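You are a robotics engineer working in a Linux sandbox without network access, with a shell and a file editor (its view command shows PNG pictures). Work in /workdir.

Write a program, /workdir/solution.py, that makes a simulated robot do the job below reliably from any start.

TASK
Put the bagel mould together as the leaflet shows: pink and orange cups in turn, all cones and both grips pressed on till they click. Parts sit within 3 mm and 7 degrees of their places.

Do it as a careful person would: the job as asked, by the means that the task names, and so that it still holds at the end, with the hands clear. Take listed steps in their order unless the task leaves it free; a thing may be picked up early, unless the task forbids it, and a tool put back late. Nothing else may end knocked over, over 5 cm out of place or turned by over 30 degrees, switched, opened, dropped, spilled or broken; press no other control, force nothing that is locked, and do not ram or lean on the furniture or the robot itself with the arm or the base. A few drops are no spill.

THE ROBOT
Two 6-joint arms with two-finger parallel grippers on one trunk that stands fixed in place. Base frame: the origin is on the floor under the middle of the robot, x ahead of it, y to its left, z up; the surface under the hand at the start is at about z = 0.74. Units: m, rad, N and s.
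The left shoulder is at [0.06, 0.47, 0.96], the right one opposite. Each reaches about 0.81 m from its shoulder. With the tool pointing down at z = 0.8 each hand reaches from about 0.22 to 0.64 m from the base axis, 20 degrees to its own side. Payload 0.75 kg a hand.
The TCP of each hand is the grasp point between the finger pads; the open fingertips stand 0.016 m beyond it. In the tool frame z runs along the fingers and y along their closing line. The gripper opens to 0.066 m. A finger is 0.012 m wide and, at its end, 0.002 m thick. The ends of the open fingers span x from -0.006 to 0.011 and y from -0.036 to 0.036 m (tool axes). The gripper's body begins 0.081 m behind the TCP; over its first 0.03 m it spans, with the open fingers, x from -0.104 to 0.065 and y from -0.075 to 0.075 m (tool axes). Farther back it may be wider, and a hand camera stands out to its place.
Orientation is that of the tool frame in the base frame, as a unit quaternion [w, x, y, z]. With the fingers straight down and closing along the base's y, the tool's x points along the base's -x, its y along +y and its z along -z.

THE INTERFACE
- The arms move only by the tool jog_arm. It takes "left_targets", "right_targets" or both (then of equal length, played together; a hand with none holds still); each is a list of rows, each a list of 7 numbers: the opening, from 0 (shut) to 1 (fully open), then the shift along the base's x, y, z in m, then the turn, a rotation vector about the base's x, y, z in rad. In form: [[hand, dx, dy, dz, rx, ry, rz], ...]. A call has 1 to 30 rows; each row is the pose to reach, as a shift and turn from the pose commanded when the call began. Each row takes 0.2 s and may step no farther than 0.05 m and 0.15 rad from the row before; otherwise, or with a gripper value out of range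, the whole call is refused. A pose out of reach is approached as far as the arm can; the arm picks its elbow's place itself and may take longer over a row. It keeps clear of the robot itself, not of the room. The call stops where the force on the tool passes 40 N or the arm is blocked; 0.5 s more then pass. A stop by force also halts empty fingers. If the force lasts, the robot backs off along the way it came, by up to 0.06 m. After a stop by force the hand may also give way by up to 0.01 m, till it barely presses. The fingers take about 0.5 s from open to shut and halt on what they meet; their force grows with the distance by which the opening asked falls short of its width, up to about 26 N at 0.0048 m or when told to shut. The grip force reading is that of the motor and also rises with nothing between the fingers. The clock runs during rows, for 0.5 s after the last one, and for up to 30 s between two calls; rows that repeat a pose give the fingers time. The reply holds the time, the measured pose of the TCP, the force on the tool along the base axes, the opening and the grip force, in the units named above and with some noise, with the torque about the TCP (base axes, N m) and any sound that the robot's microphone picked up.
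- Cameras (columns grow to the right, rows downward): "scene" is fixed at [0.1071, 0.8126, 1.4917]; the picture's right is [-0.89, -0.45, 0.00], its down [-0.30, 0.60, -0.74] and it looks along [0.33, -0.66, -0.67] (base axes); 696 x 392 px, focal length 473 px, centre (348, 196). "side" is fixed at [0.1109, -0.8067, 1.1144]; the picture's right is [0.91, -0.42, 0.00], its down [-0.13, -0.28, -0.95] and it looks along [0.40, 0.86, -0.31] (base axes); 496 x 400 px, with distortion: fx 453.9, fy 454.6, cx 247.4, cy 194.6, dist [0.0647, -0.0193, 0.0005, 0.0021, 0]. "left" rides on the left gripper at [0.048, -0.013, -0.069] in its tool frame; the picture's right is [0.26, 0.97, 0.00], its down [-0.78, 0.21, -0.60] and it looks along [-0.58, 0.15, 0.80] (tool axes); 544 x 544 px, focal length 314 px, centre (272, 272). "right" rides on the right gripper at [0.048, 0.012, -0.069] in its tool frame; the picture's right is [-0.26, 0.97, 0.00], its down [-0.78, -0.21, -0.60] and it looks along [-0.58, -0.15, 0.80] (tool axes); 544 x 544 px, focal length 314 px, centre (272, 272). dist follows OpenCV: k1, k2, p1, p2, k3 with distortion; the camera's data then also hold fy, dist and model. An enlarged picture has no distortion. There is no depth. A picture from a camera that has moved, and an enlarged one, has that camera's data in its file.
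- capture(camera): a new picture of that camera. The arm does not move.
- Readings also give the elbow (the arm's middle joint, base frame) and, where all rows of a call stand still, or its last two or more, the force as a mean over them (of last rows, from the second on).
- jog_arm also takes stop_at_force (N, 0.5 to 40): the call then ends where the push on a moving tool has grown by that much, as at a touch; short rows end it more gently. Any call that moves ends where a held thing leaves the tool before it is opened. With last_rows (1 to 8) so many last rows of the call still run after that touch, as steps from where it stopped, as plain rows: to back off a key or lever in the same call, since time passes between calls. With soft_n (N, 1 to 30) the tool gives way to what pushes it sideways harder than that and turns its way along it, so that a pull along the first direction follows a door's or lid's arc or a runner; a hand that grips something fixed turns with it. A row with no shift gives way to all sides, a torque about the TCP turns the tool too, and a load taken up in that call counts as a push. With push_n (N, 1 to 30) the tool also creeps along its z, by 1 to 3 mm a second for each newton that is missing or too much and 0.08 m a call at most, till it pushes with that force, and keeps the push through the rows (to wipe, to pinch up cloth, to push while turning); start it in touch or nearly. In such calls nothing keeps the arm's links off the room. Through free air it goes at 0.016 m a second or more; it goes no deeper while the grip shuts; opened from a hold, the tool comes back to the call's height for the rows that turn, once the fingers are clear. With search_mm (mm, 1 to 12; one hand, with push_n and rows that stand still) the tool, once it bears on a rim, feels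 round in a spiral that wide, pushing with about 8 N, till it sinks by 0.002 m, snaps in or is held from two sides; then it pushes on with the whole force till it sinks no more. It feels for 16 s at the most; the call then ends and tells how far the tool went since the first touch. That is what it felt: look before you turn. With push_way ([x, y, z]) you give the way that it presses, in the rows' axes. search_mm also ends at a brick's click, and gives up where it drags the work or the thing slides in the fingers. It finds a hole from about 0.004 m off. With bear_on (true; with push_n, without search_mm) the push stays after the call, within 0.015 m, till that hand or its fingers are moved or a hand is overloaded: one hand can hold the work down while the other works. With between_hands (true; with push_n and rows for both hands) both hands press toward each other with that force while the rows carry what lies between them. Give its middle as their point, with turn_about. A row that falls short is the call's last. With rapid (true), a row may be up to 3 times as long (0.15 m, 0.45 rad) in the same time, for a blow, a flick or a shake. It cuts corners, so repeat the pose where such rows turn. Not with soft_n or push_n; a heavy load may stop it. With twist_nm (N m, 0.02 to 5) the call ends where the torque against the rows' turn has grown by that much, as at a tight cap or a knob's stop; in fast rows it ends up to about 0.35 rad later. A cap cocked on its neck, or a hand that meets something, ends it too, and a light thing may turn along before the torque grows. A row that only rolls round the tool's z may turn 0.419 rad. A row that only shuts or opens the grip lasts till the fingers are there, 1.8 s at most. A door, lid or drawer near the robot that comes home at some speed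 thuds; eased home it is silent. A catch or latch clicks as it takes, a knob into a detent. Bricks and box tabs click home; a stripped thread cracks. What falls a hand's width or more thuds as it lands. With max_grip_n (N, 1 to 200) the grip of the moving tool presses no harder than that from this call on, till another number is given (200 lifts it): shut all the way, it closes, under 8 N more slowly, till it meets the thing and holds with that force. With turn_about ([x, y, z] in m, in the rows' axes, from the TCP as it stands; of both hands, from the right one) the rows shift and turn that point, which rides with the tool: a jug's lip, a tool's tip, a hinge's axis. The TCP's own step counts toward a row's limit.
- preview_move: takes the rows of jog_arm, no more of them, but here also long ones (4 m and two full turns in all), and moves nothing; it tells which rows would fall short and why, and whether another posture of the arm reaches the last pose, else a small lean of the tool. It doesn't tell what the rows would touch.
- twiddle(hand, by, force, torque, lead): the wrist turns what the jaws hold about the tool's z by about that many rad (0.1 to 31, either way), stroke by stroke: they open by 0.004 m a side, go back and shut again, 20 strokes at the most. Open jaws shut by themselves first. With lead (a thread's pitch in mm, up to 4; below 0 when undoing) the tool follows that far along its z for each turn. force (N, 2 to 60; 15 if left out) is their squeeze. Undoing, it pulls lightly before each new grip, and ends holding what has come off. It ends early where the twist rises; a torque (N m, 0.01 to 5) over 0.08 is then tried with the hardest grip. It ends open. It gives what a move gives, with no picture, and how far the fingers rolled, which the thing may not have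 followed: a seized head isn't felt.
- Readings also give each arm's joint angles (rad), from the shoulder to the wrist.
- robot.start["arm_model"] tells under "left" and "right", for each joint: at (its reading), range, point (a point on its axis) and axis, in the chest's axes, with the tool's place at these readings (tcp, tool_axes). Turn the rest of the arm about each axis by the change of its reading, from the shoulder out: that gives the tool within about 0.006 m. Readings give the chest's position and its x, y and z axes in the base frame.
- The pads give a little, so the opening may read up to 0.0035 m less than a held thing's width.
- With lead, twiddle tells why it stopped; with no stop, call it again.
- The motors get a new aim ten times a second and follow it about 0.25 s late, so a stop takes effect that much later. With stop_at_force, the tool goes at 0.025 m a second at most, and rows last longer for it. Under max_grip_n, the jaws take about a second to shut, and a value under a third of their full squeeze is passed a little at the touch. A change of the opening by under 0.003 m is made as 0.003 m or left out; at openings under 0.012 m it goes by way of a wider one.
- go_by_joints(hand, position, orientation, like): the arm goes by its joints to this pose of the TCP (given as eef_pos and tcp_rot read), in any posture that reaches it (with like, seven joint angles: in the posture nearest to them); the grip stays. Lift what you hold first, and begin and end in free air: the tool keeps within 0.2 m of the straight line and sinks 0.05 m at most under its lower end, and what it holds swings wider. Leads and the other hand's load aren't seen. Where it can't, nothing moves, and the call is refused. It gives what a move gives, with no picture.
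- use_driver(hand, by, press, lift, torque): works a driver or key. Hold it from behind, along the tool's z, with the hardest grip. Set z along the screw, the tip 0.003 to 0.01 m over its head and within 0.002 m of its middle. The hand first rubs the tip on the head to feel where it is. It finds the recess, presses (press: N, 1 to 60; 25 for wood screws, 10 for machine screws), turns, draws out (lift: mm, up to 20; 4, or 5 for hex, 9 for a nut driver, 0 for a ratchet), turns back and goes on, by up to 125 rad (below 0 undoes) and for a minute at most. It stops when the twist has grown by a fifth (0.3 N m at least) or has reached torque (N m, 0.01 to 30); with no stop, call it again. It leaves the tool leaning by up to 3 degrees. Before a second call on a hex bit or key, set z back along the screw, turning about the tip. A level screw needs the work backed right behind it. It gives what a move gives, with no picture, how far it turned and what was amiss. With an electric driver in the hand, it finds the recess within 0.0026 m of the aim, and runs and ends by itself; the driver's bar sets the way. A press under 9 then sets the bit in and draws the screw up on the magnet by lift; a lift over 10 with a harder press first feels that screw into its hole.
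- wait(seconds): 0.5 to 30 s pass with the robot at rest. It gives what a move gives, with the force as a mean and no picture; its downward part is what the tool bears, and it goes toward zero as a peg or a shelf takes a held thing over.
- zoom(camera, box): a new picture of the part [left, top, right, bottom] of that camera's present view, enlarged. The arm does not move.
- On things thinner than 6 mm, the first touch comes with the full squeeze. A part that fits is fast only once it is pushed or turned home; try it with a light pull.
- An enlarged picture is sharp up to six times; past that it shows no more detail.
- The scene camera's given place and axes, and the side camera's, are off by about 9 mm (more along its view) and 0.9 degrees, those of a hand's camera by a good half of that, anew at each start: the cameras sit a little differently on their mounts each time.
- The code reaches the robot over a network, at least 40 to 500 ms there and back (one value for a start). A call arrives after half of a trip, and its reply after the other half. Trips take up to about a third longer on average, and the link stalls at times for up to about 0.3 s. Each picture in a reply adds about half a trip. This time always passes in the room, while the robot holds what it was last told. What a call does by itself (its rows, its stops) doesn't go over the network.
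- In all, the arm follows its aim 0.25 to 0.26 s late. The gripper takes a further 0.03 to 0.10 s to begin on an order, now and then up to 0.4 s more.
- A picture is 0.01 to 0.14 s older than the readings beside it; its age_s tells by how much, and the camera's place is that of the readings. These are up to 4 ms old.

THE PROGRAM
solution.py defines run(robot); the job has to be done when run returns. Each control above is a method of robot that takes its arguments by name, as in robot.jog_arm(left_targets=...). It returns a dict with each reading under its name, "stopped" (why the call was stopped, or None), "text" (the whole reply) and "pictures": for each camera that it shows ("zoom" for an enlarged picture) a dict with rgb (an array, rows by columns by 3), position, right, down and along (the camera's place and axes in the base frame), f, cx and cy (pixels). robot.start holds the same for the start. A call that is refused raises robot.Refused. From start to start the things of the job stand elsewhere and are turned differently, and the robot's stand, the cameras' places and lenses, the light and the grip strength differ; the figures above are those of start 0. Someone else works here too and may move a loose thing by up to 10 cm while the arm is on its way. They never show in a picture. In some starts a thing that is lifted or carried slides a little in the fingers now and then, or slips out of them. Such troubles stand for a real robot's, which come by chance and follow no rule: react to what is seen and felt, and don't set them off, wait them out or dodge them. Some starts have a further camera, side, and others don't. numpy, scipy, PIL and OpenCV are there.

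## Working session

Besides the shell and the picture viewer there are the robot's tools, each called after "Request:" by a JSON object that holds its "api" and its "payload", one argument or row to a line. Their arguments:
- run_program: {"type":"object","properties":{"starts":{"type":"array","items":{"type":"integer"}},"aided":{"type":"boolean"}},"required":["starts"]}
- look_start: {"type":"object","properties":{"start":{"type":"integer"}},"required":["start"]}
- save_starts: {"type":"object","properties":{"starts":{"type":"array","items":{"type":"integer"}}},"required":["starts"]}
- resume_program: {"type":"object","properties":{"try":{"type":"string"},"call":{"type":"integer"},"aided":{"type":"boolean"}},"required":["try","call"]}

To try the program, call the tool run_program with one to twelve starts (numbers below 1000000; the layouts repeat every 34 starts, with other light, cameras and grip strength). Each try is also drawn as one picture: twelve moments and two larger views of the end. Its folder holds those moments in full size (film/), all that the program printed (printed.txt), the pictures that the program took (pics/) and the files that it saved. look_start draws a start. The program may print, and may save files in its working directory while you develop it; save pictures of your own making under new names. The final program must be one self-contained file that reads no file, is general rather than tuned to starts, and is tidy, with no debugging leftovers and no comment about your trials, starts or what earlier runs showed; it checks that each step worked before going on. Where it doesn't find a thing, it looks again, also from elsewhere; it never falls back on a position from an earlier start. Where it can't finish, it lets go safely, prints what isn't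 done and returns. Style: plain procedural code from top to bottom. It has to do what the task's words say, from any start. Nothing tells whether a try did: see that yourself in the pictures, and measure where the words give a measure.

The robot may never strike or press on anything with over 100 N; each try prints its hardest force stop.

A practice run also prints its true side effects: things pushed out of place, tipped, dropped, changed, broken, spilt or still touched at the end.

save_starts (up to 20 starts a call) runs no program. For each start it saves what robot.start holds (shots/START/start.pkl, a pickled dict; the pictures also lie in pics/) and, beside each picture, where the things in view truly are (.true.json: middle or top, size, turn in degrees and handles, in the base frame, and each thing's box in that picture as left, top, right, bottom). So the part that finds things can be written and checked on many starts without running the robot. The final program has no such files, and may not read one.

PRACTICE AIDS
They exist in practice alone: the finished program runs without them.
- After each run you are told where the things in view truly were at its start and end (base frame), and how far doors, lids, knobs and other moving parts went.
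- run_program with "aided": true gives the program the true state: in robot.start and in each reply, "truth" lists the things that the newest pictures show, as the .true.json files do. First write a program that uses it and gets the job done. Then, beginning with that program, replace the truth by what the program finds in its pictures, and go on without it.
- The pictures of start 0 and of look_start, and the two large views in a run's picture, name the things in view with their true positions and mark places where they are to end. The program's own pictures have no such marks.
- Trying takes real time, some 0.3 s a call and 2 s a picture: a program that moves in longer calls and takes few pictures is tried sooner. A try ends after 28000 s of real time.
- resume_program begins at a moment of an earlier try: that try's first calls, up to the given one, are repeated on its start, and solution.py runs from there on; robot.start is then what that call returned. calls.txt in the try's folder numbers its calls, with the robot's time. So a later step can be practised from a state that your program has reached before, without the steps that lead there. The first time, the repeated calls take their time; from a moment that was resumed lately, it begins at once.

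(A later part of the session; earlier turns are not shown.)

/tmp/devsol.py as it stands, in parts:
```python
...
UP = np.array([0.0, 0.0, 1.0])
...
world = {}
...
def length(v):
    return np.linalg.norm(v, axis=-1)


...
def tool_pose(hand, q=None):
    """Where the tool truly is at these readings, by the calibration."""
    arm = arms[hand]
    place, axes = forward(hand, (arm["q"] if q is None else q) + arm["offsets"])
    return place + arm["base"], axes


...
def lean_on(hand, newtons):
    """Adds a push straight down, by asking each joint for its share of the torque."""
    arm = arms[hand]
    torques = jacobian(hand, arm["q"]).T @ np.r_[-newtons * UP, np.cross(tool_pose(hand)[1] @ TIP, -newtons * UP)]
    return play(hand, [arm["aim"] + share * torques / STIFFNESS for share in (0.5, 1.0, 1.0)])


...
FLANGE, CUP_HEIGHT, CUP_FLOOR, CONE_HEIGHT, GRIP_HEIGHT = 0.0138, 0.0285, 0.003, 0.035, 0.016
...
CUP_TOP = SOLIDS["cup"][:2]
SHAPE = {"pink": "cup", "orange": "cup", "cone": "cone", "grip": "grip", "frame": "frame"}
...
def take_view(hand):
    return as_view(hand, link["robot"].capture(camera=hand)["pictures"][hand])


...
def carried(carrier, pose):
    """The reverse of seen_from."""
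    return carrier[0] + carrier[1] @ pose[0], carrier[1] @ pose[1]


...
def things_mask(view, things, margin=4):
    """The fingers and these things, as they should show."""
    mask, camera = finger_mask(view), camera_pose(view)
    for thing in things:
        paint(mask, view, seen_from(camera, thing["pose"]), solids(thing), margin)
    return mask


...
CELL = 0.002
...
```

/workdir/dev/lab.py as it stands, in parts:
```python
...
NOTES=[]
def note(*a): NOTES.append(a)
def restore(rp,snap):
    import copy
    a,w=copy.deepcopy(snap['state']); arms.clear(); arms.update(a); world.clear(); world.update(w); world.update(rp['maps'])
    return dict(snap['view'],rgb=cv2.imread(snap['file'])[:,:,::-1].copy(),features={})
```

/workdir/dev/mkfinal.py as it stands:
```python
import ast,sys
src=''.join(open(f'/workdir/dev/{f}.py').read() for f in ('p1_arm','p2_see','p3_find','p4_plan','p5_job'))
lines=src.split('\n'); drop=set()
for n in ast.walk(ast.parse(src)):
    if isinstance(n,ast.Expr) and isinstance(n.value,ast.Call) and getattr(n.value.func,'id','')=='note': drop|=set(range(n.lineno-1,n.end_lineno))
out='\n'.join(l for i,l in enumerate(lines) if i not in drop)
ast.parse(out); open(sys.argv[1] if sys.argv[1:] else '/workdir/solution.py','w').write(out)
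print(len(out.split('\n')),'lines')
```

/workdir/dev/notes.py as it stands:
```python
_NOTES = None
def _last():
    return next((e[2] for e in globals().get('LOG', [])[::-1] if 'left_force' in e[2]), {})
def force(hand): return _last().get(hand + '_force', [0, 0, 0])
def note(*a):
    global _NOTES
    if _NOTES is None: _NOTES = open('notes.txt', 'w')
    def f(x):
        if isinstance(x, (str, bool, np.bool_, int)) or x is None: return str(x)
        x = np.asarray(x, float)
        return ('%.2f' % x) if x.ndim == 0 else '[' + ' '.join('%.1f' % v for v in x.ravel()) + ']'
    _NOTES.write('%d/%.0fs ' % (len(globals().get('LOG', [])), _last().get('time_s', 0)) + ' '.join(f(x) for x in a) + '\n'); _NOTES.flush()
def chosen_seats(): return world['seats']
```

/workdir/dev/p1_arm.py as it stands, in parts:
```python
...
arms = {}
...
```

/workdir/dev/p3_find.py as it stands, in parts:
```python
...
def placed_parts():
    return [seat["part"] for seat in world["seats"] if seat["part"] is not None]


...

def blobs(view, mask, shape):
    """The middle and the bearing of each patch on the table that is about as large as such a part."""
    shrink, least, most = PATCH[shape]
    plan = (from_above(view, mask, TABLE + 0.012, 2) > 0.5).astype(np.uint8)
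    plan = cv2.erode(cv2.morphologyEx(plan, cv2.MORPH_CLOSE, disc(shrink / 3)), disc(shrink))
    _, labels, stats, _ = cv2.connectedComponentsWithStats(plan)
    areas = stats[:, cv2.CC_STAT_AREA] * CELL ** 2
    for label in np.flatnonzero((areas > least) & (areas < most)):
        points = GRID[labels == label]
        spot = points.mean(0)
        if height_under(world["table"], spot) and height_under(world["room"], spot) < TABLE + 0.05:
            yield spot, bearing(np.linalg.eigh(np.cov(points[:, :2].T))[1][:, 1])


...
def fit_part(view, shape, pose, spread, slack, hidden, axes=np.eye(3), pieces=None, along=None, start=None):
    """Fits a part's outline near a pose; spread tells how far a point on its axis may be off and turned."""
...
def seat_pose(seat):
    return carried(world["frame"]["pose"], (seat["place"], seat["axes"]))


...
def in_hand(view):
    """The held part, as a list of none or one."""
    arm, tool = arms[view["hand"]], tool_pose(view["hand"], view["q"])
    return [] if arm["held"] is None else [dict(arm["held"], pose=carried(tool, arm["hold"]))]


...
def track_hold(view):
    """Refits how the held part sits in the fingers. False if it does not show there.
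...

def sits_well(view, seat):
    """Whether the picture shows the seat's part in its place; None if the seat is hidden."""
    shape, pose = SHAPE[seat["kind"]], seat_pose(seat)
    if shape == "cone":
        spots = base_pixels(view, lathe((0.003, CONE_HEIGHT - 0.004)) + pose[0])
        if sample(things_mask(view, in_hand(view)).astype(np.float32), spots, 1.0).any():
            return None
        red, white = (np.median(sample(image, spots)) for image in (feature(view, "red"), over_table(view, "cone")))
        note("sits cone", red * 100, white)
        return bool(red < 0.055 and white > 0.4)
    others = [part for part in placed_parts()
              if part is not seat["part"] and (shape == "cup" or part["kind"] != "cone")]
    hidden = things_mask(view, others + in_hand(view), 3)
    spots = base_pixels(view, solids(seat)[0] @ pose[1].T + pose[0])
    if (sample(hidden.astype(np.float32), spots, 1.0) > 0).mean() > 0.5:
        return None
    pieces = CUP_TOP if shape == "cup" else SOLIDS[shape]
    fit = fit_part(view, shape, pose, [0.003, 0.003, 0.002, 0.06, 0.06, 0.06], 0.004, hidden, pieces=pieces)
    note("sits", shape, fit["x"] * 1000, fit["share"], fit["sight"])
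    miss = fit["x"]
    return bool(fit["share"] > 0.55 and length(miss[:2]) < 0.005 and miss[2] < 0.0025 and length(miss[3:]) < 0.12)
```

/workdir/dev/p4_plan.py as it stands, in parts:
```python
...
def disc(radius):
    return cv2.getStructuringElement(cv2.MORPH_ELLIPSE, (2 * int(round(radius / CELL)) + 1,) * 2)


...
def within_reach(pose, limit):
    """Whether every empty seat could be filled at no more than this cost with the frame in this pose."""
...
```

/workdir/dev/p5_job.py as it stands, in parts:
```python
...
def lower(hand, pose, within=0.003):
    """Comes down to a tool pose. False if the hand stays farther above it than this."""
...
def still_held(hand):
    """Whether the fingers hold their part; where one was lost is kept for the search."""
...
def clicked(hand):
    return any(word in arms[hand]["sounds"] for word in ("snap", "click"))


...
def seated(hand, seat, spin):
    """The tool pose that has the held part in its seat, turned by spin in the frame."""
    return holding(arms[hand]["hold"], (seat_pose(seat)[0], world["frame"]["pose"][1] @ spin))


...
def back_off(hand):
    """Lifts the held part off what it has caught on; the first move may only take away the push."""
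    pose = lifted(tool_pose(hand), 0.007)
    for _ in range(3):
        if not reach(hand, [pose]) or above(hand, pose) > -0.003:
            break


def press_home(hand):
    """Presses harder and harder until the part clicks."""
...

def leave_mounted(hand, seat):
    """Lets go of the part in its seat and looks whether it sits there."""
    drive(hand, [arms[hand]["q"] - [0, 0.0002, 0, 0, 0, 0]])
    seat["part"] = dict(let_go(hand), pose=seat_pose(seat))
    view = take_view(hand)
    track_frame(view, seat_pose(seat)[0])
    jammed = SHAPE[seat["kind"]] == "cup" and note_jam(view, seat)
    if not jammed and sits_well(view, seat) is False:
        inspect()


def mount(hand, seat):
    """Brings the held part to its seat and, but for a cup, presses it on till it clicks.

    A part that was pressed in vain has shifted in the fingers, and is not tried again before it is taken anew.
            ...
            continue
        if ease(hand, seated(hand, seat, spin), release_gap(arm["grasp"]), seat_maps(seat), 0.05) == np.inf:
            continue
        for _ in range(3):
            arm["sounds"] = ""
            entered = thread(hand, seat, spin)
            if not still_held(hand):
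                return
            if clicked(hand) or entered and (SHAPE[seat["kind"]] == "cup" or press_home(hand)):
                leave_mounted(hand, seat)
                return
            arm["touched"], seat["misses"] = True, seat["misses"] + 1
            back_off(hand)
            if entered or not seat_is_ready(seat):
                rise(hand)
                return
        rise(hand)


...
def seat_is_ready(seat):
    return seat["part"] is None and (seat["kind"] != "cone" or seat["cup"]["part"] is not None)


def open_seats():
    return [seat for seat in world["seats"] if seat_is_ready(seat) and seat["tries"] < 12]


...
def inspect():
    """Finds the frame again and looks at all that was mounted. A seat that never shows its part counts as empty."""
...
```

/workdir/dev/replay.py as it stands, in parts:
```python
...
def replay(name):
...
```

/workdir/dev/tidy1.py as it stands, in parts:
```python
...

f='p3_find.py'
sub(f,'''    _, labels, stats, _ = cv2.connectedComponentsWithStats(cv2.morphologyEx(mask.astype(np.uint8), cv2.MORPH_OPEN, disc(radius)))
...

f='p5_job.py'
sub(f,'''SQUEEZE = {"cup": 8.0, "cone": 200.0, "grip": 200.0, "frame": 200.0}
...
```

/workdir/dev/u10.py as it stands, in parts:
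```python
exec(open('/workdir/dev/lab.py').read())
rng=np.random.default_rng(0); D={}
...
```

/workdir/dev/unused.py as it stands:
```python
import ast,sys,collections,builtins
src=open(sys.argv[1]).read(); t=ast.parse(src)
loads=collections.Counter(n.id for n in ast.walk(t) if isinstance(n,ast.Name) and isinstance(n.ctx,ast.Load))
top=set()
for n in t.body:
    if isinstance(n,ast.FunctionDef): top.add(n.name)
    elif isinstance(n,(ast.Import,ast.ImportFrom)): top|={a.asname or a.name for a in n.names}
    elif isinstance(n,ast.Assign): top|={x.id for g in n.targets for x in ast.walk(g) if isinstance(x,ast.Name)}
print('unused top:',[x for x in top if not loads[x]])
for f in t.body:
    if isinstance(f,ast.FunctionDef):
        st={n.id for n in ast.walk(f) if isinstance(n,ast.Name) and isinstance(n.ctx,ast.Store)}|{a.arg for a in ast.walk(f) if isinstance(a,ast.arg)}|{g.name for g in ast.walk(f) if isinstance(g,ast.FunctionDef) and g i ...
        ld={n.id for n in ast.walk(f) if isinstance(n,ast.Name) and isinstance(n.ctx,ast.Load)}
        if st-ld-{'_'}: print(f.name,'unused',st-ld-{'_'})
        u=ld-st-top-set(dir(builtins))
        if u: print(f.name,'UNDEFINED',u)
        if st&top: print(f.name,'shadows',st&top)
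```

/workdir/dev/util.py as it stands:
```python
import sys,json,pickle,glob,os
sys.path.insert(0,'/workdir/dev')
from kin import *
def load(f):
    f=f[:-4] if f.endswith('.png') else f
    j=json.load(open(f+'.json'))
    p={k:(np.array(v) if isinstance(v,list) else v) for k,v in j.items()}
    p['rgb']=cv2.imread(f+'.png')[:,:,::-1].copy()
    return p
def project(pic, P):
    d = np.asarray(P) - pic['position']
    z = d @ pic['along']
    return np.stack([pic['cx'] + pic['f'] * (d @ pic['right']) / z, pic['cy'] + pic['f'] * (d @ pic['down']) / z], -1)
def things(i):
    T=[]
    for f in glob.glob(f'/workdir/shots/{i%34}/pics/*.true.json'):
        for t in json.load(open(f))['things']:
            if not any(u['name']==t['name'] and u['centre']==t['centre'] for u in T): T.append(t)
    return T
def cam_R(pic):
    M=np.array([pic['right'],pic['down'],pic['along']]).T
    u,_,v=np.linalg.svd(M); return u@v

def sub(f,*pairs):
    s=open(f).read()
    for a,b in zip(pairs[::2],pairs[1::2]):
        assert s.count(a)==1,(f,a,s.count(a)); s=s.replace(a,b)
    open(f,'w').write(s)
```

```bash
cd /workdir/dev; python3 - <<'E'
from util import sub
sub('p3_find.py',
'''def blobs(view, mask, shape):
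''','''def without_holes(plan):
    """The map with its small holes filled, as where a cone stands in a cup."""
    _, labels, stats, _ = cv2.connectedComponentsWithStats(1 - plan)
    return plan | (stats[labels, cv2.CC_STAT_AREA] * CELL ** 2 < 9e-4)


def blobs(view, mask, shape):
''',
'''    plan = cv2.erode(cv2.morphologyEx(plan, cv2.MORPH_CLOSE, disc(shrink / 3)), disc(shrink))
''','''    plan = cv2.morphologyEx(plan, cv2.MORPH_CLOSE, disc(shrink / 3))
    plan = cv2.erode(without_holes(plan) if shape == "cup" else plan, disc(shrink))
''',
'''def sits_well(view, seat):
''','''def cup_hangs(view, seat):
    """Whether the seat's cup has come up with the held cone."""
    cone, cup = in_hand(view)[0], seat["cup"]["part"]
    hidden = things_mask(view, [part for part in placed_parts() if part is not cup] + [cone], 3)
    pose = carried(cone["pose"], (-CUP_FLOOR * UP, np.eye(3)))
    fit = fit_part(view, "cup", pose, [0.003, 0.003, 0.003, 0.08, 0.08, 0.06], 0.005, hidden, pieces=CUP_TOP)
    note("hangs?", (fit["pose"][0] - seat_pose(seat["cup"])[0]) * 1000, (pose[0][2] - seat_pose(seat["cup"])[0][2]) * 1000, fit["share"], fit["sight"])
    return fit["share"] > 0.8 and fit["pose"][0][2] > seat_pose(seat["cup"])[0][2] + 0.0045


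def sits_well(view, seat):
''')
sub('p5_job.py',
'''def leave_mounted(hand, seat):
    """Lets go of the part in its seat and looks whether it sits there."""
''','''def put_back_if_fast(hand, seat, spin):
    """A part may snap on as the hand backs off, and then lifts what it sits on. If so, both are lowered again."""
    if not clicked(hand):
        if seat["kind"] != "cone":
            return False
        view = take_view(hand)
        if not (track_hold(view) and cup_hangs(view, seat)):
            return False
    note("FAST", clicked(hand))
    lower(hand, seated(hand, seat, spin))
    lean_on(hand, 5.0)
    press_home(hand)
    return True


def leave_mounted(hand, seat):
    """Lets go of the part in its seat and looks whether it sits there. A cup may have brought its cone along."""
''',
'''    if not jammed and sits_well(view, seat) is False:
        inspect()
''','''    if not jammed and sits_well(view, seat) is False:
        inspect()
    for inner in open_seats():
        if inner.get("cup") is seat and sits_well(view, inner):
            note("CONE CAME ALONG")
            inner["part"] = {"kind": "cone", "pose": seat_pose(inner)}
''',
'''            if clicked(hand) or entered and (SHAPE[seat["kind"]] == "cup" or press_home(hand)):
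                leave_mounted(hand, seat)
                return
            arm["touched"], seat["misses"] = True, seat["misses"] + 1
            back_off(hand)
''','''            home = clicked(hand) or entered and (SHAPE[seat["kind"]] == "cup" or press_home(hand))
            if not home:
                arm["touched"], seat["misses"] = True, seat["misses"] + 1
                back_off(hand)
                if not still_held(hand):
                    return
            if home or put_back_if_fast(hand, seat, spin):
                leave_mounted(hand, seat)
                return
''')
E
cat > hang.py <<'E'
exec(open('/workdir/dev/lab.py').read())
import collections
H=[];S=[];D=0;N=0
for name in sys.argv[1:]:
    rp=replay(name)
    for k,s in enumerate(rp['snaps']):
        by=s['by'][0]
        a=s['state'][0][s['view']['hand']]
        if by=='thread' and a['held'] is not None and a['held']['kind']=='cone' and (a.get('touched') or k%3==0):
            v=restore(rp,s); cone=in_hand(v)[0]
            seat=min((x for x in world['seats'] if x['kind']=='cone'),key=lambda x:length(seat_pose(x)[0]-cone['pose'][0]))
            if seat['cup']['part'] is None: continue
            track_hold(v); NOTES.clear(); r=cup_hangs(v,seat); n=NOTES[-1]; H.append((r,n[1][2],n[2],n[3],name,k))
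        if by=='leave_mounted':
            v=restore(rp,s); t=tool_pose(v['hand'],v['q'])[0]
            seat=min((x for x in world['seats'] if x['kind']=='cone'),key=lambda x:length((seat_pose(x)[0]-t)[:2]))
            if seat['part'] is None and seat['cup']['part'] is not None:
                NOTES.clear(); r=sits_well(v,seat); S.append((r,)+tuple(NOTES[-1][1:]) if NOTES else (r,99,0))
print(len(H),sum(h[0] for h in H))
for h in sorted(H,key=lambda h:-(h[1] if h[3]>0.6 else -9))[:6]: print(h)
for h in sorted(H,key=lambda h:-(h[3] if h[1]>4.5 else -9))[:6]: print(h)
print(len(S),collections.Counter(s[0] for s in S)); print(sorted(S,key=lambda s:s[1])[:5]); print(sorted(S,key=lambda s:-s[2])[:5])
E
time (python3 hang.py 021_start12{4,5,6,7,8,9} 022_start129 022_start133 > /tmp/h1.txt 2>&1 & python3 hang.py 021_start13{0,1,2,3,4,5} 022_start13{6,7,8,9} > /tmp/h2.txt 2>&1; wait); cat /tmp/h1.txt /tmp/h2.txt
```

```text
38 0
(np.False_, np.float64(5.836956859456177), np.float64(17.632211560118407), np.float64(0.6183238953637359), '021_start125', 48)
(np.False_, np.float64(2.4567047097630024), np.float64(7.451496189804452), np.float64(0.9884810249443438), '022_start129', 107)
(np.False_, np.float64(1.7258308179728399), np.float64(11.337333009708628), np.float64(0.9833534845378912), '022_start129', 78)
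(np.False_, np.float64(1.5840722454830702), np.float64(10.531834405972052), np.float64(0.9857728566381272), '022_start129', 108)
(np.False_, np.float64(1.47663578015933), np.float64(9.76046501359118), np.float64(0.9910252531159547), '022_start129', 74)
(np.False_, np.float64(1.3480212773664402), np.float64(14.079906824037703), np.float64(0.9684564973930915), '021_start128', 94)
(np.False_, np.float64(5.836956859456177), np.float64(17.632211560118407), np.float64(0.6183238953637359), '021_start125', 48)
(np.False_, np.float64(15.390819369430098), np.float64(17.145799465542844), np.float64(0.36745992427755414), '022_start129', 106)
(np.False_, np.float64(16.62405614880047), np.float64(18.239574775080758), np.float64(0.30661780641804964), '022_start129', 110)
(np.False_, np.float64(18.070365023987623), np.float64(17.28709569625653), np.float64(0.274444875132137), '021_start127', 75)
(np.False_, np.float64(18.133366948436812), np.float64(20.086368745625748), np.float64(0.2558719241161664), '021_start125', 75)
(np.False_, np.float64(19.427383684782917), np.float64(21.078965627428502), np.float64(0.2517938047682482), '022_start133', 87)
47 Counter({False: 47})
[(False, np.float32(12.934896), np.float32(-0.96559644)), (False, np.float32(13.469776), np.float32(-0.7596488)), (False, np.float32(13.670537), np.float32(-0.8049376)), (False, np.float32(13.87203), np.float32(-1.0023057)), (False, np.float32(14.343561), np.float32(-1.1792629))]
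[(False, np.float32(13.469776), np.float32(-0.7596488)), (False, np.float32(15.447462), np.float32(-0.79225326)), (False, np.float32(13.670537), np.float32(-0.8049376)), (False, np.float32(14.915246), np.float32(-0.85328794)), (False, np.float32(15.137978), np.float32(-0.92197764))]
33 0
(np.False_, np.float64(3.139127915256057), np.float64(15.142590871597083), np.float64(0.8494395494153766), '021_start134', 48)
(np.False_, np.float64(2.7984430080427725), np.float64(13.633352050407499), np.float64(0.9431142718517435), '021_start135', 46)
(np.False_, np.float64(1.3336543521138555), np.float64(12.65088992820207), np.float64(0.9794985886520698), '021_start134', 87)
(np.False_, np.float64(1.0162268081271852), np.float64(5.026821732377007), np.float64(0.9649666048559776), '022_start136', 106)
(np.False_, np.float64(0.5644605414171222), np.float64(10.230239569362642), np.float64(0.9809761971072581), '021_start135', 93)
(np.False_, np.float64(0.4752648055528219), np.float64(12.212005775489644), np.float64(0.9828073032190806), '021_start135', 92)
(np.False_, np.float64(10.315324149653415), np.float64(16.306668257419553), np.float64(0.42190132811197056), '022_start137', 75)
(np.False_, np.float64(14.86306723667974), np.float64(17.146732087884086), np.float64(0.2676737634718979), '021_start132', 81)
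(np.False_, np.float64(15.272869388977316), np.float64(17.78026998120552), np.float64(0.23686835753448732), '022_start136', 105)
(np.False_, np.float64(17.123745489404097), np.float64(18.267978969396136), np.float64(0.2351873444033619), '021_start131', 81)
(np.False_, np.float64(19.667774913358137), np.float64(17.143535138738674), np.float64(0.231060341419027), '022_start137', 90)
(np.False_, np.float64(16.830804254520103), np.float64(19.016630643293176), np.float64(0.21429428499774975), '022_start137', 102)
59 Counter({False: 59})
[(False, np.float32(12.96335), np.float32(-0.960462)), (False, np.float32(13.44369), np.float32(-1.1291202)), (False, np.float32(13.783007), np.float32(-0.8976214)), (False, np.float32(13.879418), np.float32(-0.8952403)), (False, np.float32(13.972503), np.float32(-0.64929855))]
[(False, np.float32(14.949354), np.float32(-0.56676257)), (False, np.float32(13.972503), np.float32(-0.64929855)), (False, np.float32(15.475854), np.float32(-0.80020267)), (False, np.float32(14.886112), np.float32(-0.8689111)), (False, np.float32(13.879418), np.float32(-0.8952403))]
real	0m5.487s
user	0m9.019s
sys	0m1.117s
```

```bash
cd /workdir/dev; python3 - <<'E'
from util import sub
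sub('p3_find.py',
'''    return fit["share"] > 0.8 and fit["pose"][0][2] > seat_pose(seat["cup"])[0][2] + 0.0045
''','''    height = fit["pose"][0][2] - seat_pose(seat["cup"])[0][2]
    return fit["share"] > 0.8 and length(fit["x"][:3]) < 0.003 and height > 0.0035
''','''fit["share"], fit["sight"])
    height''','''fit["share"], fit["sight"], fit["x"] * 1000)
    height''')
E
cat > deaf.py <<'E'
_mode = dict(n=0, hide=False)
def open_seats():
    S = world["seats"]; mine = S[:3] + [s for s in S if any(s.get("cup") is c for c in S[:3])]
    return [seat for seat in mine if seat_is_ready(seat) and seat["tries"] < 6]
def make_room(limit, _m=make_room):
    if not within_reach(world["frame"]["pose"], 3.0): _m(limit)
def mount(hand, seat, _m=mount):
    _mode["hide"] = seat["kind"] == "cone" and _mode["n"] < 3
    _m(hand, seat); _mode["hide"] = False
_clicked = clicked
def clicked(hand): return _clicked(hand) and not _mode["hide"]
def press_home(hand, _p=press_home):
    hide = _mode["hide"]; _mode["hide"] = False; r = _p(hand); _mode["hide"] = hide
    return r and not hide
def back_off(hand, _b=back_off):
    _b(hand)
    if _clicked(hand) and _mode["hide"]:
        _b(hand); _mode["n"] += 1; _mode["hide"] = False; note("DEAF", _mode["n"])
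        _mode["blind"] = _mode["n"] == 3
        if _mode["n"] > 1: arms[hand]["sounds"] = ""
def cup_hangs(view, seat, _c=cup_hangs):
    return _c(view, seat) and not _mode.pop("blind", False)
def inspect(_i=inspect):
    global PATIENCE
    _i()
    if world["seats"] and "tries" in world["seats"][0] and not open_seats():
        world["seats"] = [s for s in world["seats"] if s["part"] is not None]; PATIENCE = 0
PATIENCE = 1000
E
./build.sh 1500 p1_arm.py p2_see.py p3_find.py p4_plan.py p5_job.py notes.py deaf.py; python3 -c "exec(open('/workdir/solution.py').read().split('LIMIT_S=')[0])"
```

```text
(no output)
```

Request:
{"api": "run_program", "payload": {
  "starts": [173,175,169,174]
}}

```text
start 173: the program ran to its end; ended at 881 s after 544 calls; force stops 0; side effects: none; picture: runs/030_start173/film.png
truly, at the start (base frame, m): mould frame middle [0.481, 0.082, 0.753], turned 178.0 degrees; pink ring cup middle [0.33, 0.279, 0.754], turned 141.0 degrees; orange ring cup middle [0.617, 0.429, 0.754], turned 101.0 degrees; pink ring cup middle [0.448, 0.318, 0.754], turned -118.0 degrees; orange ring cup middle [0.459, 0.524, 0.754], turned 72.0 degrees; pink ring cup middle [0.614, 0.561, 0.754], turned 59.0 degrees; orange ring cup middle [0.36, 0.507, 0.754], turned 161.0 degrees; centre cone middle [0.362, -0.123, 0.748], turned -32.0 degrees; centre cone middle [0.549, -0.089, 0.748], turned 71.0 degrees; centre cone middle [0.31, -0.061, 0.748], turned -161.0 degrees; centre cone middle [0.282, 0.003, 0.748], turned 7.0 degrees; centre cone middle [0.427, -0.142, 0.748], turned -157.0 degrees; centre cone middle [0.497, -0.167, 0.748], turned 72.0 degrees; end grip middle [0.489, -0.084, 0.748], turned -13.0 degrees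; end grip middle [0.303, -0.225, 0.748], turned -146.0 degrees
truly, at the end (base frame, m): mould frame middle [0.47, 0.142, 0.753], turned -170.0 degrees; pink ring cup middle [0.395, 0.085, 0.757], turned 157.0 degrees; orange ring cup middle [0.617, 0.429, 0.754], turned 101.0 degrees; pink ring cup middle [0.561, 0.115, 0.757], turned 95.0 degrees; orange ring cup middle [0.459, 0.524, 0.754], turned 72.0 degrees; pink ring cup middle [0.462, 0.183, 0.757], turned 9.0 degrees; orange ring cup middle [0.36, 0.507, 0.754], turned 161.0 degrees; centre cone middle [0.462, 0.183, 0.765], turned -129.0 degrees; centre cone middle [0.549, -0.089, 0.748], turned 71.0 degrees; centre cone middle [0.552, 0.559, 0.758], turned -112.0 degrees; centre cone middle [0.561, 0.115, 0.765], turned -75.0 degrees; centre cone middle [0.395, 0.085, 0.765], turned 5.0 degrees; centre cone middle [0.497, -0.167, 0.748], turned 72.0 degrees; end grip middle [0.489, -0.084, 0.748], turned -13.0 degrees; end grip middle [0.303, -0.225, 0.748], turned -146.0 degrees; pumpkin seed jar middle [0.455, -0.83, 0.778], turned -80.0 degrees
The mould is complete.
real 881 in calls 813 calls 544 cpu 69

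start 175: the program ran to its end; ended at 846 s after 499 calls; force stops 0; side effects: none; picture: runs/030_start175/film.png
truly, at the start (base frame, m): mould frame middle [0.515, -0.036, 0.753], turned 101.0 degrees; pink ring cup middle [0.329, 0.394, 0.754], turned 153.0 degrees; orange ring cup middle [0.504, 0.425, 0.754], turned 161.0 degrees; pink ring cup middle [0.406, 0.24, 0.754], turned 134.0 degrees; orange ring cup middle [0.303, 0.266, 0.754], turned 99.0 degrees; pink ring cup middle [0.58, 0.24, 0.754], turned 120.0 degrees; orange ring cup middle [0.325, 0.129, 0.754], turned 153.0 degrees; centre cone middle [0.471, -0.504, 0.748], turned -125.0 degrees; centre cone middle [0.3, -0.499, 0.748], turned -51.0 degrees; centre cone middle [0.641, -0.241, 0.748], turned -175.0 degrees; centre cone middle [0.371, -0.349, 0.748], turned 112.0 degrees; centre cone middle [0.31, -0.268, 0.748], turned 59.0 degrees; centre cone middle [0.435, -0.314, 0.748], turned 60.0 degrees; end grip middle [0.344, -0.088, 0.748], turned 149.0 degrees; end grip middle [0.572, -0.353, 0.748], turned 96.0 degrees
truly, at the end (base frame, m): mould frame middle [0.464, -0.136, 0.753], turned 93.0 degrees; pink ring cup middle [0.507, -0.133, 0.757], turned -150.0 degrees; orange ring cup middle [0.504, 0.425, 0.754], turned 161.0 degrees; pink ring cup middle [0.426, -0.223, 0.757], turned 99.0 degrees; orange ring cup middle [0.303, 0.266, 0.754], turned 99.0 degrees; pink ring cup middle [0.418, -0.055, 0.757], turned -72.0 degrees; orange ring cup middle [0.325, 0.129, 0.754], turned 153.0 degrees; centre cone middle [0.471, -0.504, 0.748], turned -125.0 degrees; centre cone middle [0.3, -0.499, 0.748], turned -51.0 degrees; centre cone middle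 [0.507, -0.133, 0.765], turned 50.0 degrees; centre cone middle [0.524, -0.437, 0.758], turned 174.0 degrees; centre cone middle [0.418, -0.055, 0.765], turned 122.0 degrees; centre cone middle [0.426, -0.223, 0.765], turned 177.0 degrees; end grip middle [0.344, -0.088, 0.748], turned 149.0 degrees; end grip middle [0.572, -0.353, 0.748], turned 96.0 degrees
The mould is complete.
real 836 in calls 797 calls 499 cpu 40

start 169: the program ran to its end; ended at 913 s after 554 calls; force stops 0; side effects: none; picture: runs/030_start169/film.png
truly, at the start (base frame, m): mould frame middle [0.495, 0.03, 0.753], turned -90.0 degrees; pink ring cup middle [0.316, 0.212, 0.754], turned -80.0 degrees; orange ring cup middle [0.493, 0.261, 0.754], turned 4.0 degrees; pink ring cup middle [0.342, 0.063, 0.754], turned -154.0 degrees; orange ring cup middle [0.581, 0.284, 0.754], turned -4.0 degrees; pink ring cup middle [0.441, 0.364, 0.754], turned -129.0 degrees; orange ring cup middle [0.338, 0.353, 0.754], turned -22.0 degrees; centre cone middle [0.476, -0.181, 0.748], turned -87.0 degrees; centre cone middle [0.339, -0.132, 0.748], turned 39.0 degrees; centre cone middle [0.282, -0.238, 0.748], turned 152.0 degrees; centre cone middle [0.634, 0.053, 0.748], turned 108.0 degrees; centre cone middle [0.375, -0.304, 0.748], turned -166.0 degrees; centre cone middle [0.543, -0.366, 0.748], turned -13.0 degrees; end grip middle [0.595, -0.182, 0.748], turned -83.0 degrees; end grip middle [0.407, -0.389, 0.748], turned -115.0 degrees
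truly, at the end (base frame, m): mould frame middle [0.492, 0.027, 0.753], turned -90.0 degrees; pink ring cup middle [0.535, 0.027, 0.757], turned 7.0 degrees; orange ring cup middle [0.493, 0.261, 0.754], turned 4.0 degrees; pink ring cup middle [0.45, -0.057, 0.757], turned -137.0 degrees; orange ring cup middle [0.581, 0.284, 0.754], turned -4.0 degrees; pink ring cup middle [0.449, 0.111, 0.757], turned -158.0 degrees; orange ring cup middle [0.338, 0.353, 0.754], turned -22.0 degrees; centre cone middle [0.535, 0.027, 0.765], turned 17.0 degrees; centre cone middle [0.449, 0.111, 0.765], turned -166.0 degrees; centre cone middle [0.282, -0.238, 0.748], turned 152.0 degrees; centre cone middle [0.45, -0.057, 0.765], turned -42.0 degrees; centre cone middle [0.551, 0.487, 0.758], turned -38.0 degrees; centre cone middle [0.543, -0.366, 0.748], turned -13.0 degrees; end grip middle [0.595, -0.182, 0.748], turned -83.0 degrees; end grip middle [0.407, -0.389, 0.748], turned -115.0 degrees
The mould is complete.
real 908 in calls 852 calls 554 cpu 59

start 174: the program ran to its end; ended at 757 s after 451 calls; force stops 0; side effects: none; picture: runs/030_start174/film.png
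truly, at the start (base frame, m): mould frame middle [0.415, 0.055, 0.753], turned 98.0 degrees; pink ring cup middle [0.401, 0.35, 0.754], turned -117.0 degrees; orange ring cup middle [0.597, 0.121, 0.754], turned 151.0 degrees; pink ring cup middle [0.339, 0.472, 0.754], turned -112.0 degrees; orange ring cup middle [0.641, 0.414, 0.754], turned 82.0 degrees; pink ring cup middle [0.617, 0.25, 0.754], turned -83.0 degrees; orange ring cup middle [0.289, 0.352, 0.754], turned -14.0 degrees; centre cone middle [0.324, -0.241, 0.748], turned 32.0 degrees; centre cone middle [0.512, -0.178, 0.748], turned -162.0 degrees; centre cone middle [0.431, -0.375, 0.748], turned 40.0 degrees; centre cone middle [0.286, -0.318, 0.748], turned 133.0 degrees; centre cone middle [0.554, -0.395, 0.748], turned -8.0 degrees; centre cone middle [0.555, -0.067, 0.748], turned 108.0 degrees; end grip middle [0.539, -0.281, 0.748], turned 173.0 degrees; end grip middle [0.409, -0.272, 0.748], turned 73.0 degrees
truly, at the end (base frame, m): mould frame middle [0.416, 0.055, 0.753], turned 98.0 degrees; pink ring cup middle [0.363, 0.132, 0.757], turned -101.0 degrees; orange ring cup middle [0.597, 0.121, 0.754], turned 151.0 degrees; pink ring cup middle [0.459, 0.06, 0.757], turned 97.0 degrees; orange ring cup middle [0.641, 0.414, 0.754], turned 82.0 degrees; pink ring cup middle [0.386, -0.033, 0.757], turned -150.0 degrees; orange ring cup middle [0.289, 0.352, 0.754], turned -14.0 degrees; centre cone middle [0.386, -0.033, 0.765], turned -36.0 degrees; centre cone middle [0.459, 0.06, 0.765], turned 18.0 degrees; centre cone middle [0.363, 0.132, 0.765], turned -19.0 degrees; centre cone middle [0.286, -0.318, 0.748], turned 133.0 degrees; centre cone middle [0.551, 0.378,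 0.758], turned -172.0 degrees; centre cone middle [0.555, -0.067, 0.748], turned 108.0 degrees; end grip middle [0.539, -0.281, 0.748], turned 173.0 degrees; end grip middle [0.409, -0.272, 0.748], turned 73.0 degrees
The mould is complete.
real 759 in calls 711 calls 451 cpu 50
```

```bash
cd /workdir/runs; for s in 173 174; do echo == $s; grep -E 'PLAN|DEAF|FAST|hangs|CAME|ANYHOW|JAM|EMPTY|INSPECT|SEARCH|NO WAY|LOST|put |sits|NOT SEEN|FAILED|CHANGED' 030_start$s/notes.txt | cut -c1-150 | tail -n +9; done
```

```text
== 173
112/208s PLAN pink left [322.2 279.9] (0.058, 0.25, 0.0) 0.06 mount [391.8 85.4]
137/236s sits cup [-0.6 -0.6 -0.1 2.0 11.9 5.9] 0.98 1.00
137/236s sits cone 17.44 -0.96
137/236s PLAN cone left [274.9 5.0] (0.0135, 0.6, 0.0) 1.72 stand [460.0 300.0]
151/260s put True True [-1.6 0.6 -1.8 1.6 12.0 0.0] [-1.3 -1.5 6.0]
154/263s PLAN cone left [460.0 300.0] (0.0135, 0.25, 0.0) 0.10 mount [556.7 114.1]
173/285s hangs? [-1.1 -0.1 1.0] 13.74 0.96 0.64 [-0.8 1.6 -12.8 19.7 42.7 -5.7]
184/296s hangs? [-3.3 2.0 4.0] 11.77 0.93 0.66 [-0.5 0.2 -7.8 2.8 -69.8 0.6]
195/305s hangs? [-1.8 1.2 1.2] 15.44 0.95 0.64 [-1.3 1.1 -14.3 47.2 73.9 2.3]
212/323s DEAF 1
212/323s FAST True
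220/331s sits cone 1.52 1.40
220/331s PLAN cone right [355.8 -117.9] (0.0135, 0.6, 0.0) 1.37 stand [400.0 0.0]
234/356s put True True [-0.7 -0.8 -0.1 1.5 -2.5 -1.8] [-3.1 -5.3 2.4]
237/359s PLAN cone left [400.0 0.0] (0.0135, 0.25, 0.0) 0.12 mount [457.2 183.5]
262/392s DEAF 2
263/392s hangs? [0.6 0.3 18.8] 22.00 0.98 0.65 [0.2 0.3 -3.2 -2.0 11.0 -0.1]
265/394s JAM [3.5 -1.4 12.7 -21.5 -5.9 2.0] 0.97
267/395s hangs? [3.4 -2.6 20.5] 23.63 0.97 0.65 [0.2 0.3 -3.1 -3.2 10.7 -6.9]
271/399s put False False [-1.4 0.6 -47.6 -2.8 10.6 -3.4] [0.7 -0.3 1.5]
274/403s put False False [0.2 1.5 -47.1 -0.9 0.6 -0.9] [-0.9 0.4 1.3]
277/407s put False False [-2.5 -1.4 -49.8 0.7 11.5 -3.6] [1.9 -0.2 0.9]
280/410s put False False [-0.4 0.9 -47.5 1.3 3.1 -3.1] [1.0 -0.3 0.8]
283/414s put False False [2.3 0.4 -45.4 -1.9 -3.9 3.5] [-3.5 1.4 0.9]
286/418s put False False [1.8 1.0 -48.2 -1.3 0.1 -1.9] [-1.4 -0.3 1.0]
289/422s put False False [0.1 2.1 -48.3 0.3 3.9 5.5] [0.9 0.3 1.8]
292/425s put False False [-1.2 -1.2 -47.3 -0.8 -1.9 -6.5] [1.2 -0.7 0.9]
293/428s ANYHOW
296/431s SEARCH [540.0 360.0 740.0]
321/494s PLAN pink left [522.4 360.0] (0.058, 0.25, 0.0) 0.08 mount [456.5 184.3]
343/525s sits cup [-0.4 0.0 0.7 -9.1 -11.4 1.1] 0.98 1.00
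343/525s sits cone 1.13 1.43
343/525s CONE CAME ALONG
343/525s PLAN cone right [423.3 -135.9] (0.0135, -0.78, 0.0) 3.00 stand [300.0 40.0]
358/551s put True True [-0.6 -1.9 -0.6 -8.8 4.9 -5.6] [0.8 1.4 2.3]
361/554s PLAN cone left [300.0 40.0] (0.0135, 0.25, 0.0) 0.09 mount [388.6 86.1]
381/581s DEAF 3
382/581s hangs? [-0.5 -1.4 14.5] 17.33 0.98 0.66 [0.5 0.1 -2.9 1.4 30.4 5.8]
386/585s put False False [-0.6 0.7 -48.9 1.2 3.9 -2.6] [-1.9 1.3 -0.5]
389/590s put False False [1.5 -0.1 -47.8 0.2 0.0 4.3] [-3.5 0.8 0.2]
392/594s put False False [1.2 0.1 -43.2 -3.5 -7.1 -7.6] [1.1 -0.5 -0.2]
395/598s put False False [0.9 0.1 -47.8 -3.2 0.2 1.6] [-0.4 -0.2 0.3]
398/602s put False False [1.4 1.6 -47.6 2.9 3.8 3.0] [0.6 -0.7 1.2]
401/605s put False False [-1.5 -0.3 -47.7 0.5 3.6 -0.7] [-0.8 0.2 1.3]
404/609s put False False [-0.1 0.2 -49.3 -1.9 10.8 4.7] [0.5 0.3 1.8]
407/613s put False False [0.6 0.7 -44.5 -4.5 -3.5 -4.1] [2.3 -0.2 0.9]
408/615s ANYHOW
411/619s SEARCH [540.0 360.0 740.0]
435/679s PLAN cone right [306.0 -58.9] (0.0135, 0.25, 0.0) 3.37 lay [400.0 -180.0]
448/713s put True True [-0.7 0.7 0.8 0.0 7.4 1.1] [0.5 0.6 6.4]
451/717s PLAN cone right [400.7 -180.7] (0.0135, 0.7, 0.0) 1.11 stand [300.0 20.0]
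465/742s put True True [-0.0 -0.5 0.1 -0.2 1.1 5.0] [-3.7 -3.5 2.8]
468/746s PLAN cone left [300.0 20.0] (0.0135, 0.25, 0.0) 0.09 mount [387.5 86.5]
480/765s INSPECT
483/773s sits cup [1.0 -0.1 0.5 2.6 3.9 0.1] 0.99 0.74
483/773s sits cup [-0.0 0.0 -0.3 -18.3 0.1 -0.1] 0.98 1.00
483/773s sits cup [1.1 -1.7 -0.4 3.0 7.2 1.4] 0.15 1.00
483/773s sits cone 0.70 1.34
483/773s sits cone 0.54 1.40
490/788s sits cup [-0.4 -0.9 -0.2 -1.1 -1.2 0.1] 0.00 0.00
493/798s sits cup [0.7 -2.3 -0.8 -1.7 0.1 -0.1] 0.22 1.00
493/798s EMPTY pink
501/812s put True True [-2.4 -0.8 -2.2 -2.3 9.8 0.8] [4.5 1.2 9.7]
504/816s SEARCH [388.2 86.9 742.2]
515/844s PLAN pink left [515.5 355.5] (0.058, 0.25, 0.0) 0.07 mount [387.9 90.1]
541/874s sits cup [0.4 -0.5 0.1 10.2 1.7 -1.2] 0.98 1.00
541/874s sits cone 1.80 1.35
541/874s CONE CAME ALONG
541/874s INSPECT
543/878s sits cup [0.9 -0.6 1.0 -2.9 -11.6 0.1] 0.95 1.00
543/878s sits cup [-0.3 -0.3 0.8 3.4 -16.7 -0.8] 0.97 1.00
543/878s sits cup [0.7 -0.7 0.6 -14.7 -2.9 -1.3] 0.96 1.00
543/878s sits cone 1.81 1.31
543/878s sits cone 1.61 1.39
543/878s sits cone 1.57 1.48
== 174
118/202s sits cone 14.52 -1.06
118/202s PLAN cone right [508.3 -178.3] (0.0135, -0.85, 0.0) 3.42 stand [300.0 -60.0]
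133/231s put True True [0.3 -0.9 -0.9 -5.2 -3.2 -3.2] [2.2 -0.3 5.8]
136/234s PLAN cone left [300.0 -60.0] (0.0135, 0.25, 0.0) 0.14 mount [449.3 61.7]
158/264s DEAF 1
158/264s FAST True
166/271s sits cone -0.20 1.51
166/271s PLAN cone right [318.6 -236.9] (0.0135, 0.7, 0.0) 1.07 stand [300.0 -60.0]
182/298s put True True [1.0 -0.4 1.2 -5.5 -1.9 -4.8] [-3.7 -2.8 3.6]
185/302s PLAN cone right [300.0 -60.0] (0.0135, 0.25, 0.0) 0.11 mount [379.1 -32.6]
212/333s DEAF 2
213/333s hangs? [1.7 0.8 14.2] 15.88 0.97 0.66 [-0.1 0.2 -1.7 -25.6 -21.6 1.3]
213/333s FAST False
228/349s sits cone -0.14 1.75
228/349s PLAN cone right [424.6 -368.3] (0.0135, 0.6, 0.0) 1.42 stand [300.0 -60.0]
241/370s put True True [-0.5 -0.4 0.8 4.8 -1.5 7.2] [-2.8 -2.8 2.0]
244/374s PLAN cone left [300.0 -60.0] (0.0135, 0.25, 0.0) 0.12 mount [355.6 133.7]
266/404s DEAF 3
267/404s hangs? [-0.4 1.8 13.9] 16.63 0.98 0.64 [0.1 0.2 -2.8 -18.6 28.4 -0.0]
271/408s put False False [2.0 0.3 -45.4 1.7 -1.0 2.7] [-3.7 1.1 0.1]
274/412s put False False [-2.0 1.6 -48.8 8.9 12.5 1.0] [1.5 0.2 1.5]
277/416s put False False [-1.7 0.6 -48.6 2.5 8.8 -2.3] [-1.4 1.0 1.3]
280/420s put False False [-1.6 2.0 -48.1 10.0 11.1 4.3] [1.6 0.0 2.6]
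283/423s put False False [-0.6 0.3 -47.7 2.1 4.7 2.9] [0.5 0.1 0.2]
286/427s put False False [2.3 0.6 -44.0 2.7 -5.4 -0.6] [-6.5 0.0 -1.0]
289/431s put False False [-1.8 -0.3 -49.7 -2.2 8.8 1.9] [1.8 0.0 1.5]
292/434s put False False [0.9 0.6 -43.5 3.8 4.0 1.7] [1.9 1.8 1.0]
293/436s ANYHOW
296/440s SEARCH [540.0 540.0 740.0]
320/501s PLAN cone right [545.4 -384.5] (0.0135, 0.25, 0.0) 3.31 lay [580.0 -360.0]
336/537s put True True [0.7 0.3 1.2 4.2 -5.0 -0.9] [-3.2 -0.7 1.5]
339/540s PLAN cone right [579.3 -360.3] (0.0135, 0.6, 0.0) 1.40 stand [300.0 -60.0]
351/559s put True True [1.1 -0.2 0.8 -4.6 -3.7 -5.3] [-5.5 -4.0 3.4]
354/563s PLAN cone left [300.0 -60.0] (0.0135, 0.25, 0.0) 0.12 mount [355.7 132.5]
365/583s INSPECT
368/590s sits cup [1.1 -0.0 0.3 3.0 5.2 -0.4] 0.99 1.00
368/590s sits cup [0.1 0.5 0.6 2.6 -4.3 -2.4] 0.99 0.65
368/590s sits cup [0.5 -0.2 -0.1 2.9 -1.0 0.0] 0.19 0.87
368/590s sits cone 0.40 1.38
368/590s sits cone -0.01 1.51
375/604s sits cup [0.0 0.0 0.0 0.0 0.0 0.0] 0.00 0.00
378/614s sits cup [0.0 0.0 0.0 0.0 0.0 0.0] 0.00 0.00
378/614s EMPTY pink
385/627s put True True [-1.1 -0.0 0.1 4.0 1.6 0.3] [1.1 -1.2 1.6]
388/630s SEARCH [357.3 132.2 742.2]
416/704s PLAN pink left [520.9 540.3] (0.058, 0.25, 0.0) 0.08 mount [357.6 132.2]
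445/743s sits cup [-0.1 -0.3 0.5 -5.4 -15.3 1.0] 0.99 1.00
445/743s sits cone -0.42 1.55
445/743s CONE CAME ALONG
445/743s INSPECT
447/745s sits cup [0.7 0.2 0.8 -5.7 -7.9 -0.5] 0.99 1.00
447/745s sits cup [0.0 0.6 0.4 -14.7 -3.5 -0.2] 0.98 0.79
447/745s sits cup [0.2 -0.7 0.3 4.9 -3.7 -0.4] 0.99 0.46
447/745s sits cone -0.13 1.62
447/745s sits cone -0.09 1.72
450/753s sits cone 0.47 1.40
```

```bash
cd /workdir/runs; grep -h -E 'DEAF|FAST|hangs|CAME|JAM' 030_start1{75,69}/notes.txt | cut -c1-150; grep -h -A12 'FAST False' 030_start174/notes.txt | cut -c1-120; grep -h -A4 'FAST True' 030_start17[34]/notes.txt | cut -c1-120; cd /workdir/dev; python3 - <<'E'
from util import sub
sub('p3_find.py','''length(fit["x"][:3]) < 0.003 and height > 0.0035''','''length(fit["x"][:3]) < 0.005 and height > 0.005''')
E
python3 hang.py 021_start12{4,5,6,7,8,9} 022_start129 022_start133 021_start13{0,1,2,3,4,5} 022_start13{6,7,8,9} | head -1; python3 mkfinal.py; python3 unused.py ../solution.py; awk 'length($0)>120' ../solution.py; diff bak/final_e.py ../solution.py
```

```text
197/326s DEAF 1
197/326s FAST True
271/448s DEAF 2
272/448s hangs? [-2.7 -1.4 13.0] 15.79 0.98 0.66 [0.1 0.4 -2.8 -38.2 -11.1 -0.6]
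272/448s FAST False
331/520s DEAF 3
332/520s hangs? [2.0 2.5 18.6] 20.51 0.99 0.65 [-0.0 0.2 -1.9 -14.7 -26.7 -1.1]
495/834s CONE CAME ALONG
158/270s hangs? [-2.5 0.9 1.6] 14.85 0.97 0.58 [0.3 2.1 -13.3 -33.3 72.9 3.7]
166/278s hangs? [-3.0 2.3 18.6] 20.70 0.26 0.54 [-1.8 2.8 -2.1 44.1 14.6 0.2]
178/290s DEAF 1
178/290s FAST True
228/363s DEAF 2
229/363s hangs? [-1.8 -2.1 10.2] 15.79 0.98 0.64 [-0.3 -1.0 -5.6 48.2 23.9 -2.7]
338/528s CONE CAME ALONG
362/558s hangs? [3.3 1.0 20.1] 20.54 0.15 0.61 [1.7 -0.0 -0.5 0.0 -12.1 -2.3]
370/566s hangs? [4.7 2.2 22.0] 22.94 0.14 0.63 [3.0 1.8 -0.9 9.2 -15.7 1.6]
383/581s DEAF 3
384/581s hangs? [-0.0 0.5 13.8] 16.43 0.97 0.60 [-0.1 -0.2 -2.6 5.0 -1.5 0.9]
547/893s CONE CAME ALONG
213/333s FAST False
217/337s press [2.2 2.8 17.7] False
218/338s press [0.5 1.2 21.2] False
219/340s press [-1.3 -2.2 22.4] False
220/341s press [1.8 3.1 25.1] False
221/342s press [-0.4 -2.5 24.4] False
222/343s press [3.5 1.9 27.7] False
223/344s press [6.2 6.8 25.8] False
228/349s frame [0.4 0.2 -0.4 -1.1 0.6 1.1] 0.76 110.32
228/349s sits cone -0.14 1.75
228/349s PLAN cone right [424.6 -368.3] (0.0135, 0.6, 0.0) 1.42 stand [300.0 -60.0]
230/355s seen [-0.1 -5.1 -0.8] 0.85
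231/357s settle [-1.3 -0.1 -1.9 -2.1 2.6 -4.3]
212/323s FAST True
220/331s frame [-1.0 0.2 -0.7 3.2 4.0 -1.8] 0.78 141.16
220/331s sits cone 1.52 1.40
220/331s PLAN cone right [355.8 -117.9] (0.0135, 0.6, 0.0) 1.37 stand [400.0 0.0]
223/341s slot 1.01 0.71
--
158/264s FAST True
166/271s frame [0.7 0.5 -1.2 1.2 4.3 0.7] 0.71 106.20
166/271s sits cone -0.20 1.51
166/271s PLAN cone right [318.6 -236.9] (0.0135, 0.7, 0.0) 1.07 stand [300.0 -60.0]
169/280s seen [-1.6 -3.2 -0.7] 0.85
71 0
2019 lines
unused top: ['run']
710a711,716
> def without_holes(plan):
>     """The map with its small holes filled, as where a cone stands in a cup."""
>     _, labels, stats, _ = cv2.connectedComponentsWithStats(1 - plan)
>     return plan | (stats[labels, cv2.CC_STAT_AREA] * CELL ** 2 < 9e-4)
> 
> 
715c721,722
<     plan = cv2.erode(cv2.morphologyEx(plan, cv2.MORPH_CLOSE, disc(shrink / 3)), disc(shrink))
---
>     plan = cv2.morphologyEx(plan, cv2.MORPH_CLOSE, disc(shrink / 3))
>     plan = cv2.erode(without_holes(plan) if shape == "cup" else plan, disc(shrink))
955a963,972
> def cup_hangs(view, seat):
>     """Whether the seat's cup has come up with the held cone."""
>     cone, cup = in_hand(view)[0], seat["cup"]["part"]
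>     hidden = things_mask(view, [part for part in placed_parts() if part is not cup] + [cone], 3)
>     pose = carried(cone["pose"], (-CUP_FLOOR * UP, np.eye(3)))
>     fit = fit_part(view, "cup", pose, [0.003, 0.003, 0.003, 0.08, 0.08, 0.06], 0.005, hidden, pieces=CUP_TOP)
>     height = fit["pose"][0][2] - seat_pose(seat["cup"])[0][2]
>     return fit["share"] > 0.8 and length(fit["x"][:3]) < 0.005 and height > 0.005
> 
> 
1730a1748,1761
> def put_back_if_fast(hand, seat, spin):
>     """A part may snap on as the hand backs off, and then lifts what it sits on. If so, both are lowered again."""
>     if not clicked(hand):
>         if seat["kind"] != "cone":
>             return False
>         view = take_view(hand)
>         if not (track_hold(view) and cup_hangs(view, seat)):
>             return False
>     lower(hand, seated(hand, seat, spin))
>     lean_on(hand, 5.0)
>     press_home(hand)
>     return True
> 
> 
1732c1763
<     """Lets go of the part in its seat and looks whether it sits there."""
---
>     """Lets go of the part in its seat and looks whether it sits there. A cup may have brought its cone along."""
1739a1771,1773
>     for inner in open_seats():
>         if inner.get("cup") is seat and sits_well(view, inner):
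>             inner["part"] = {"kind": "cone", "pose": seat_pose(inner)}
1766c1800,1806
<             if clicked(hand) or entered and (SHAPE[seat["kind"]] == "cup" or press_home(hand)):
---
>             home = clicked(hand) or entered and (SHAPE[seat["kind"]] == "cup" or press_home(hand))
>             if not home:
>                 arm["touched"], seat["misses"] = True, seat["misses"] + 1
>                 back_off(hand)
>                 if not still_held(hand):
>                     return
>             if home or put_back_if_fast(hand, seat, spin):
1769,1770d1808
<             arm["touched"], seat["misses"] = True, seat["misses"] + 1
<             back_off(hand)
```

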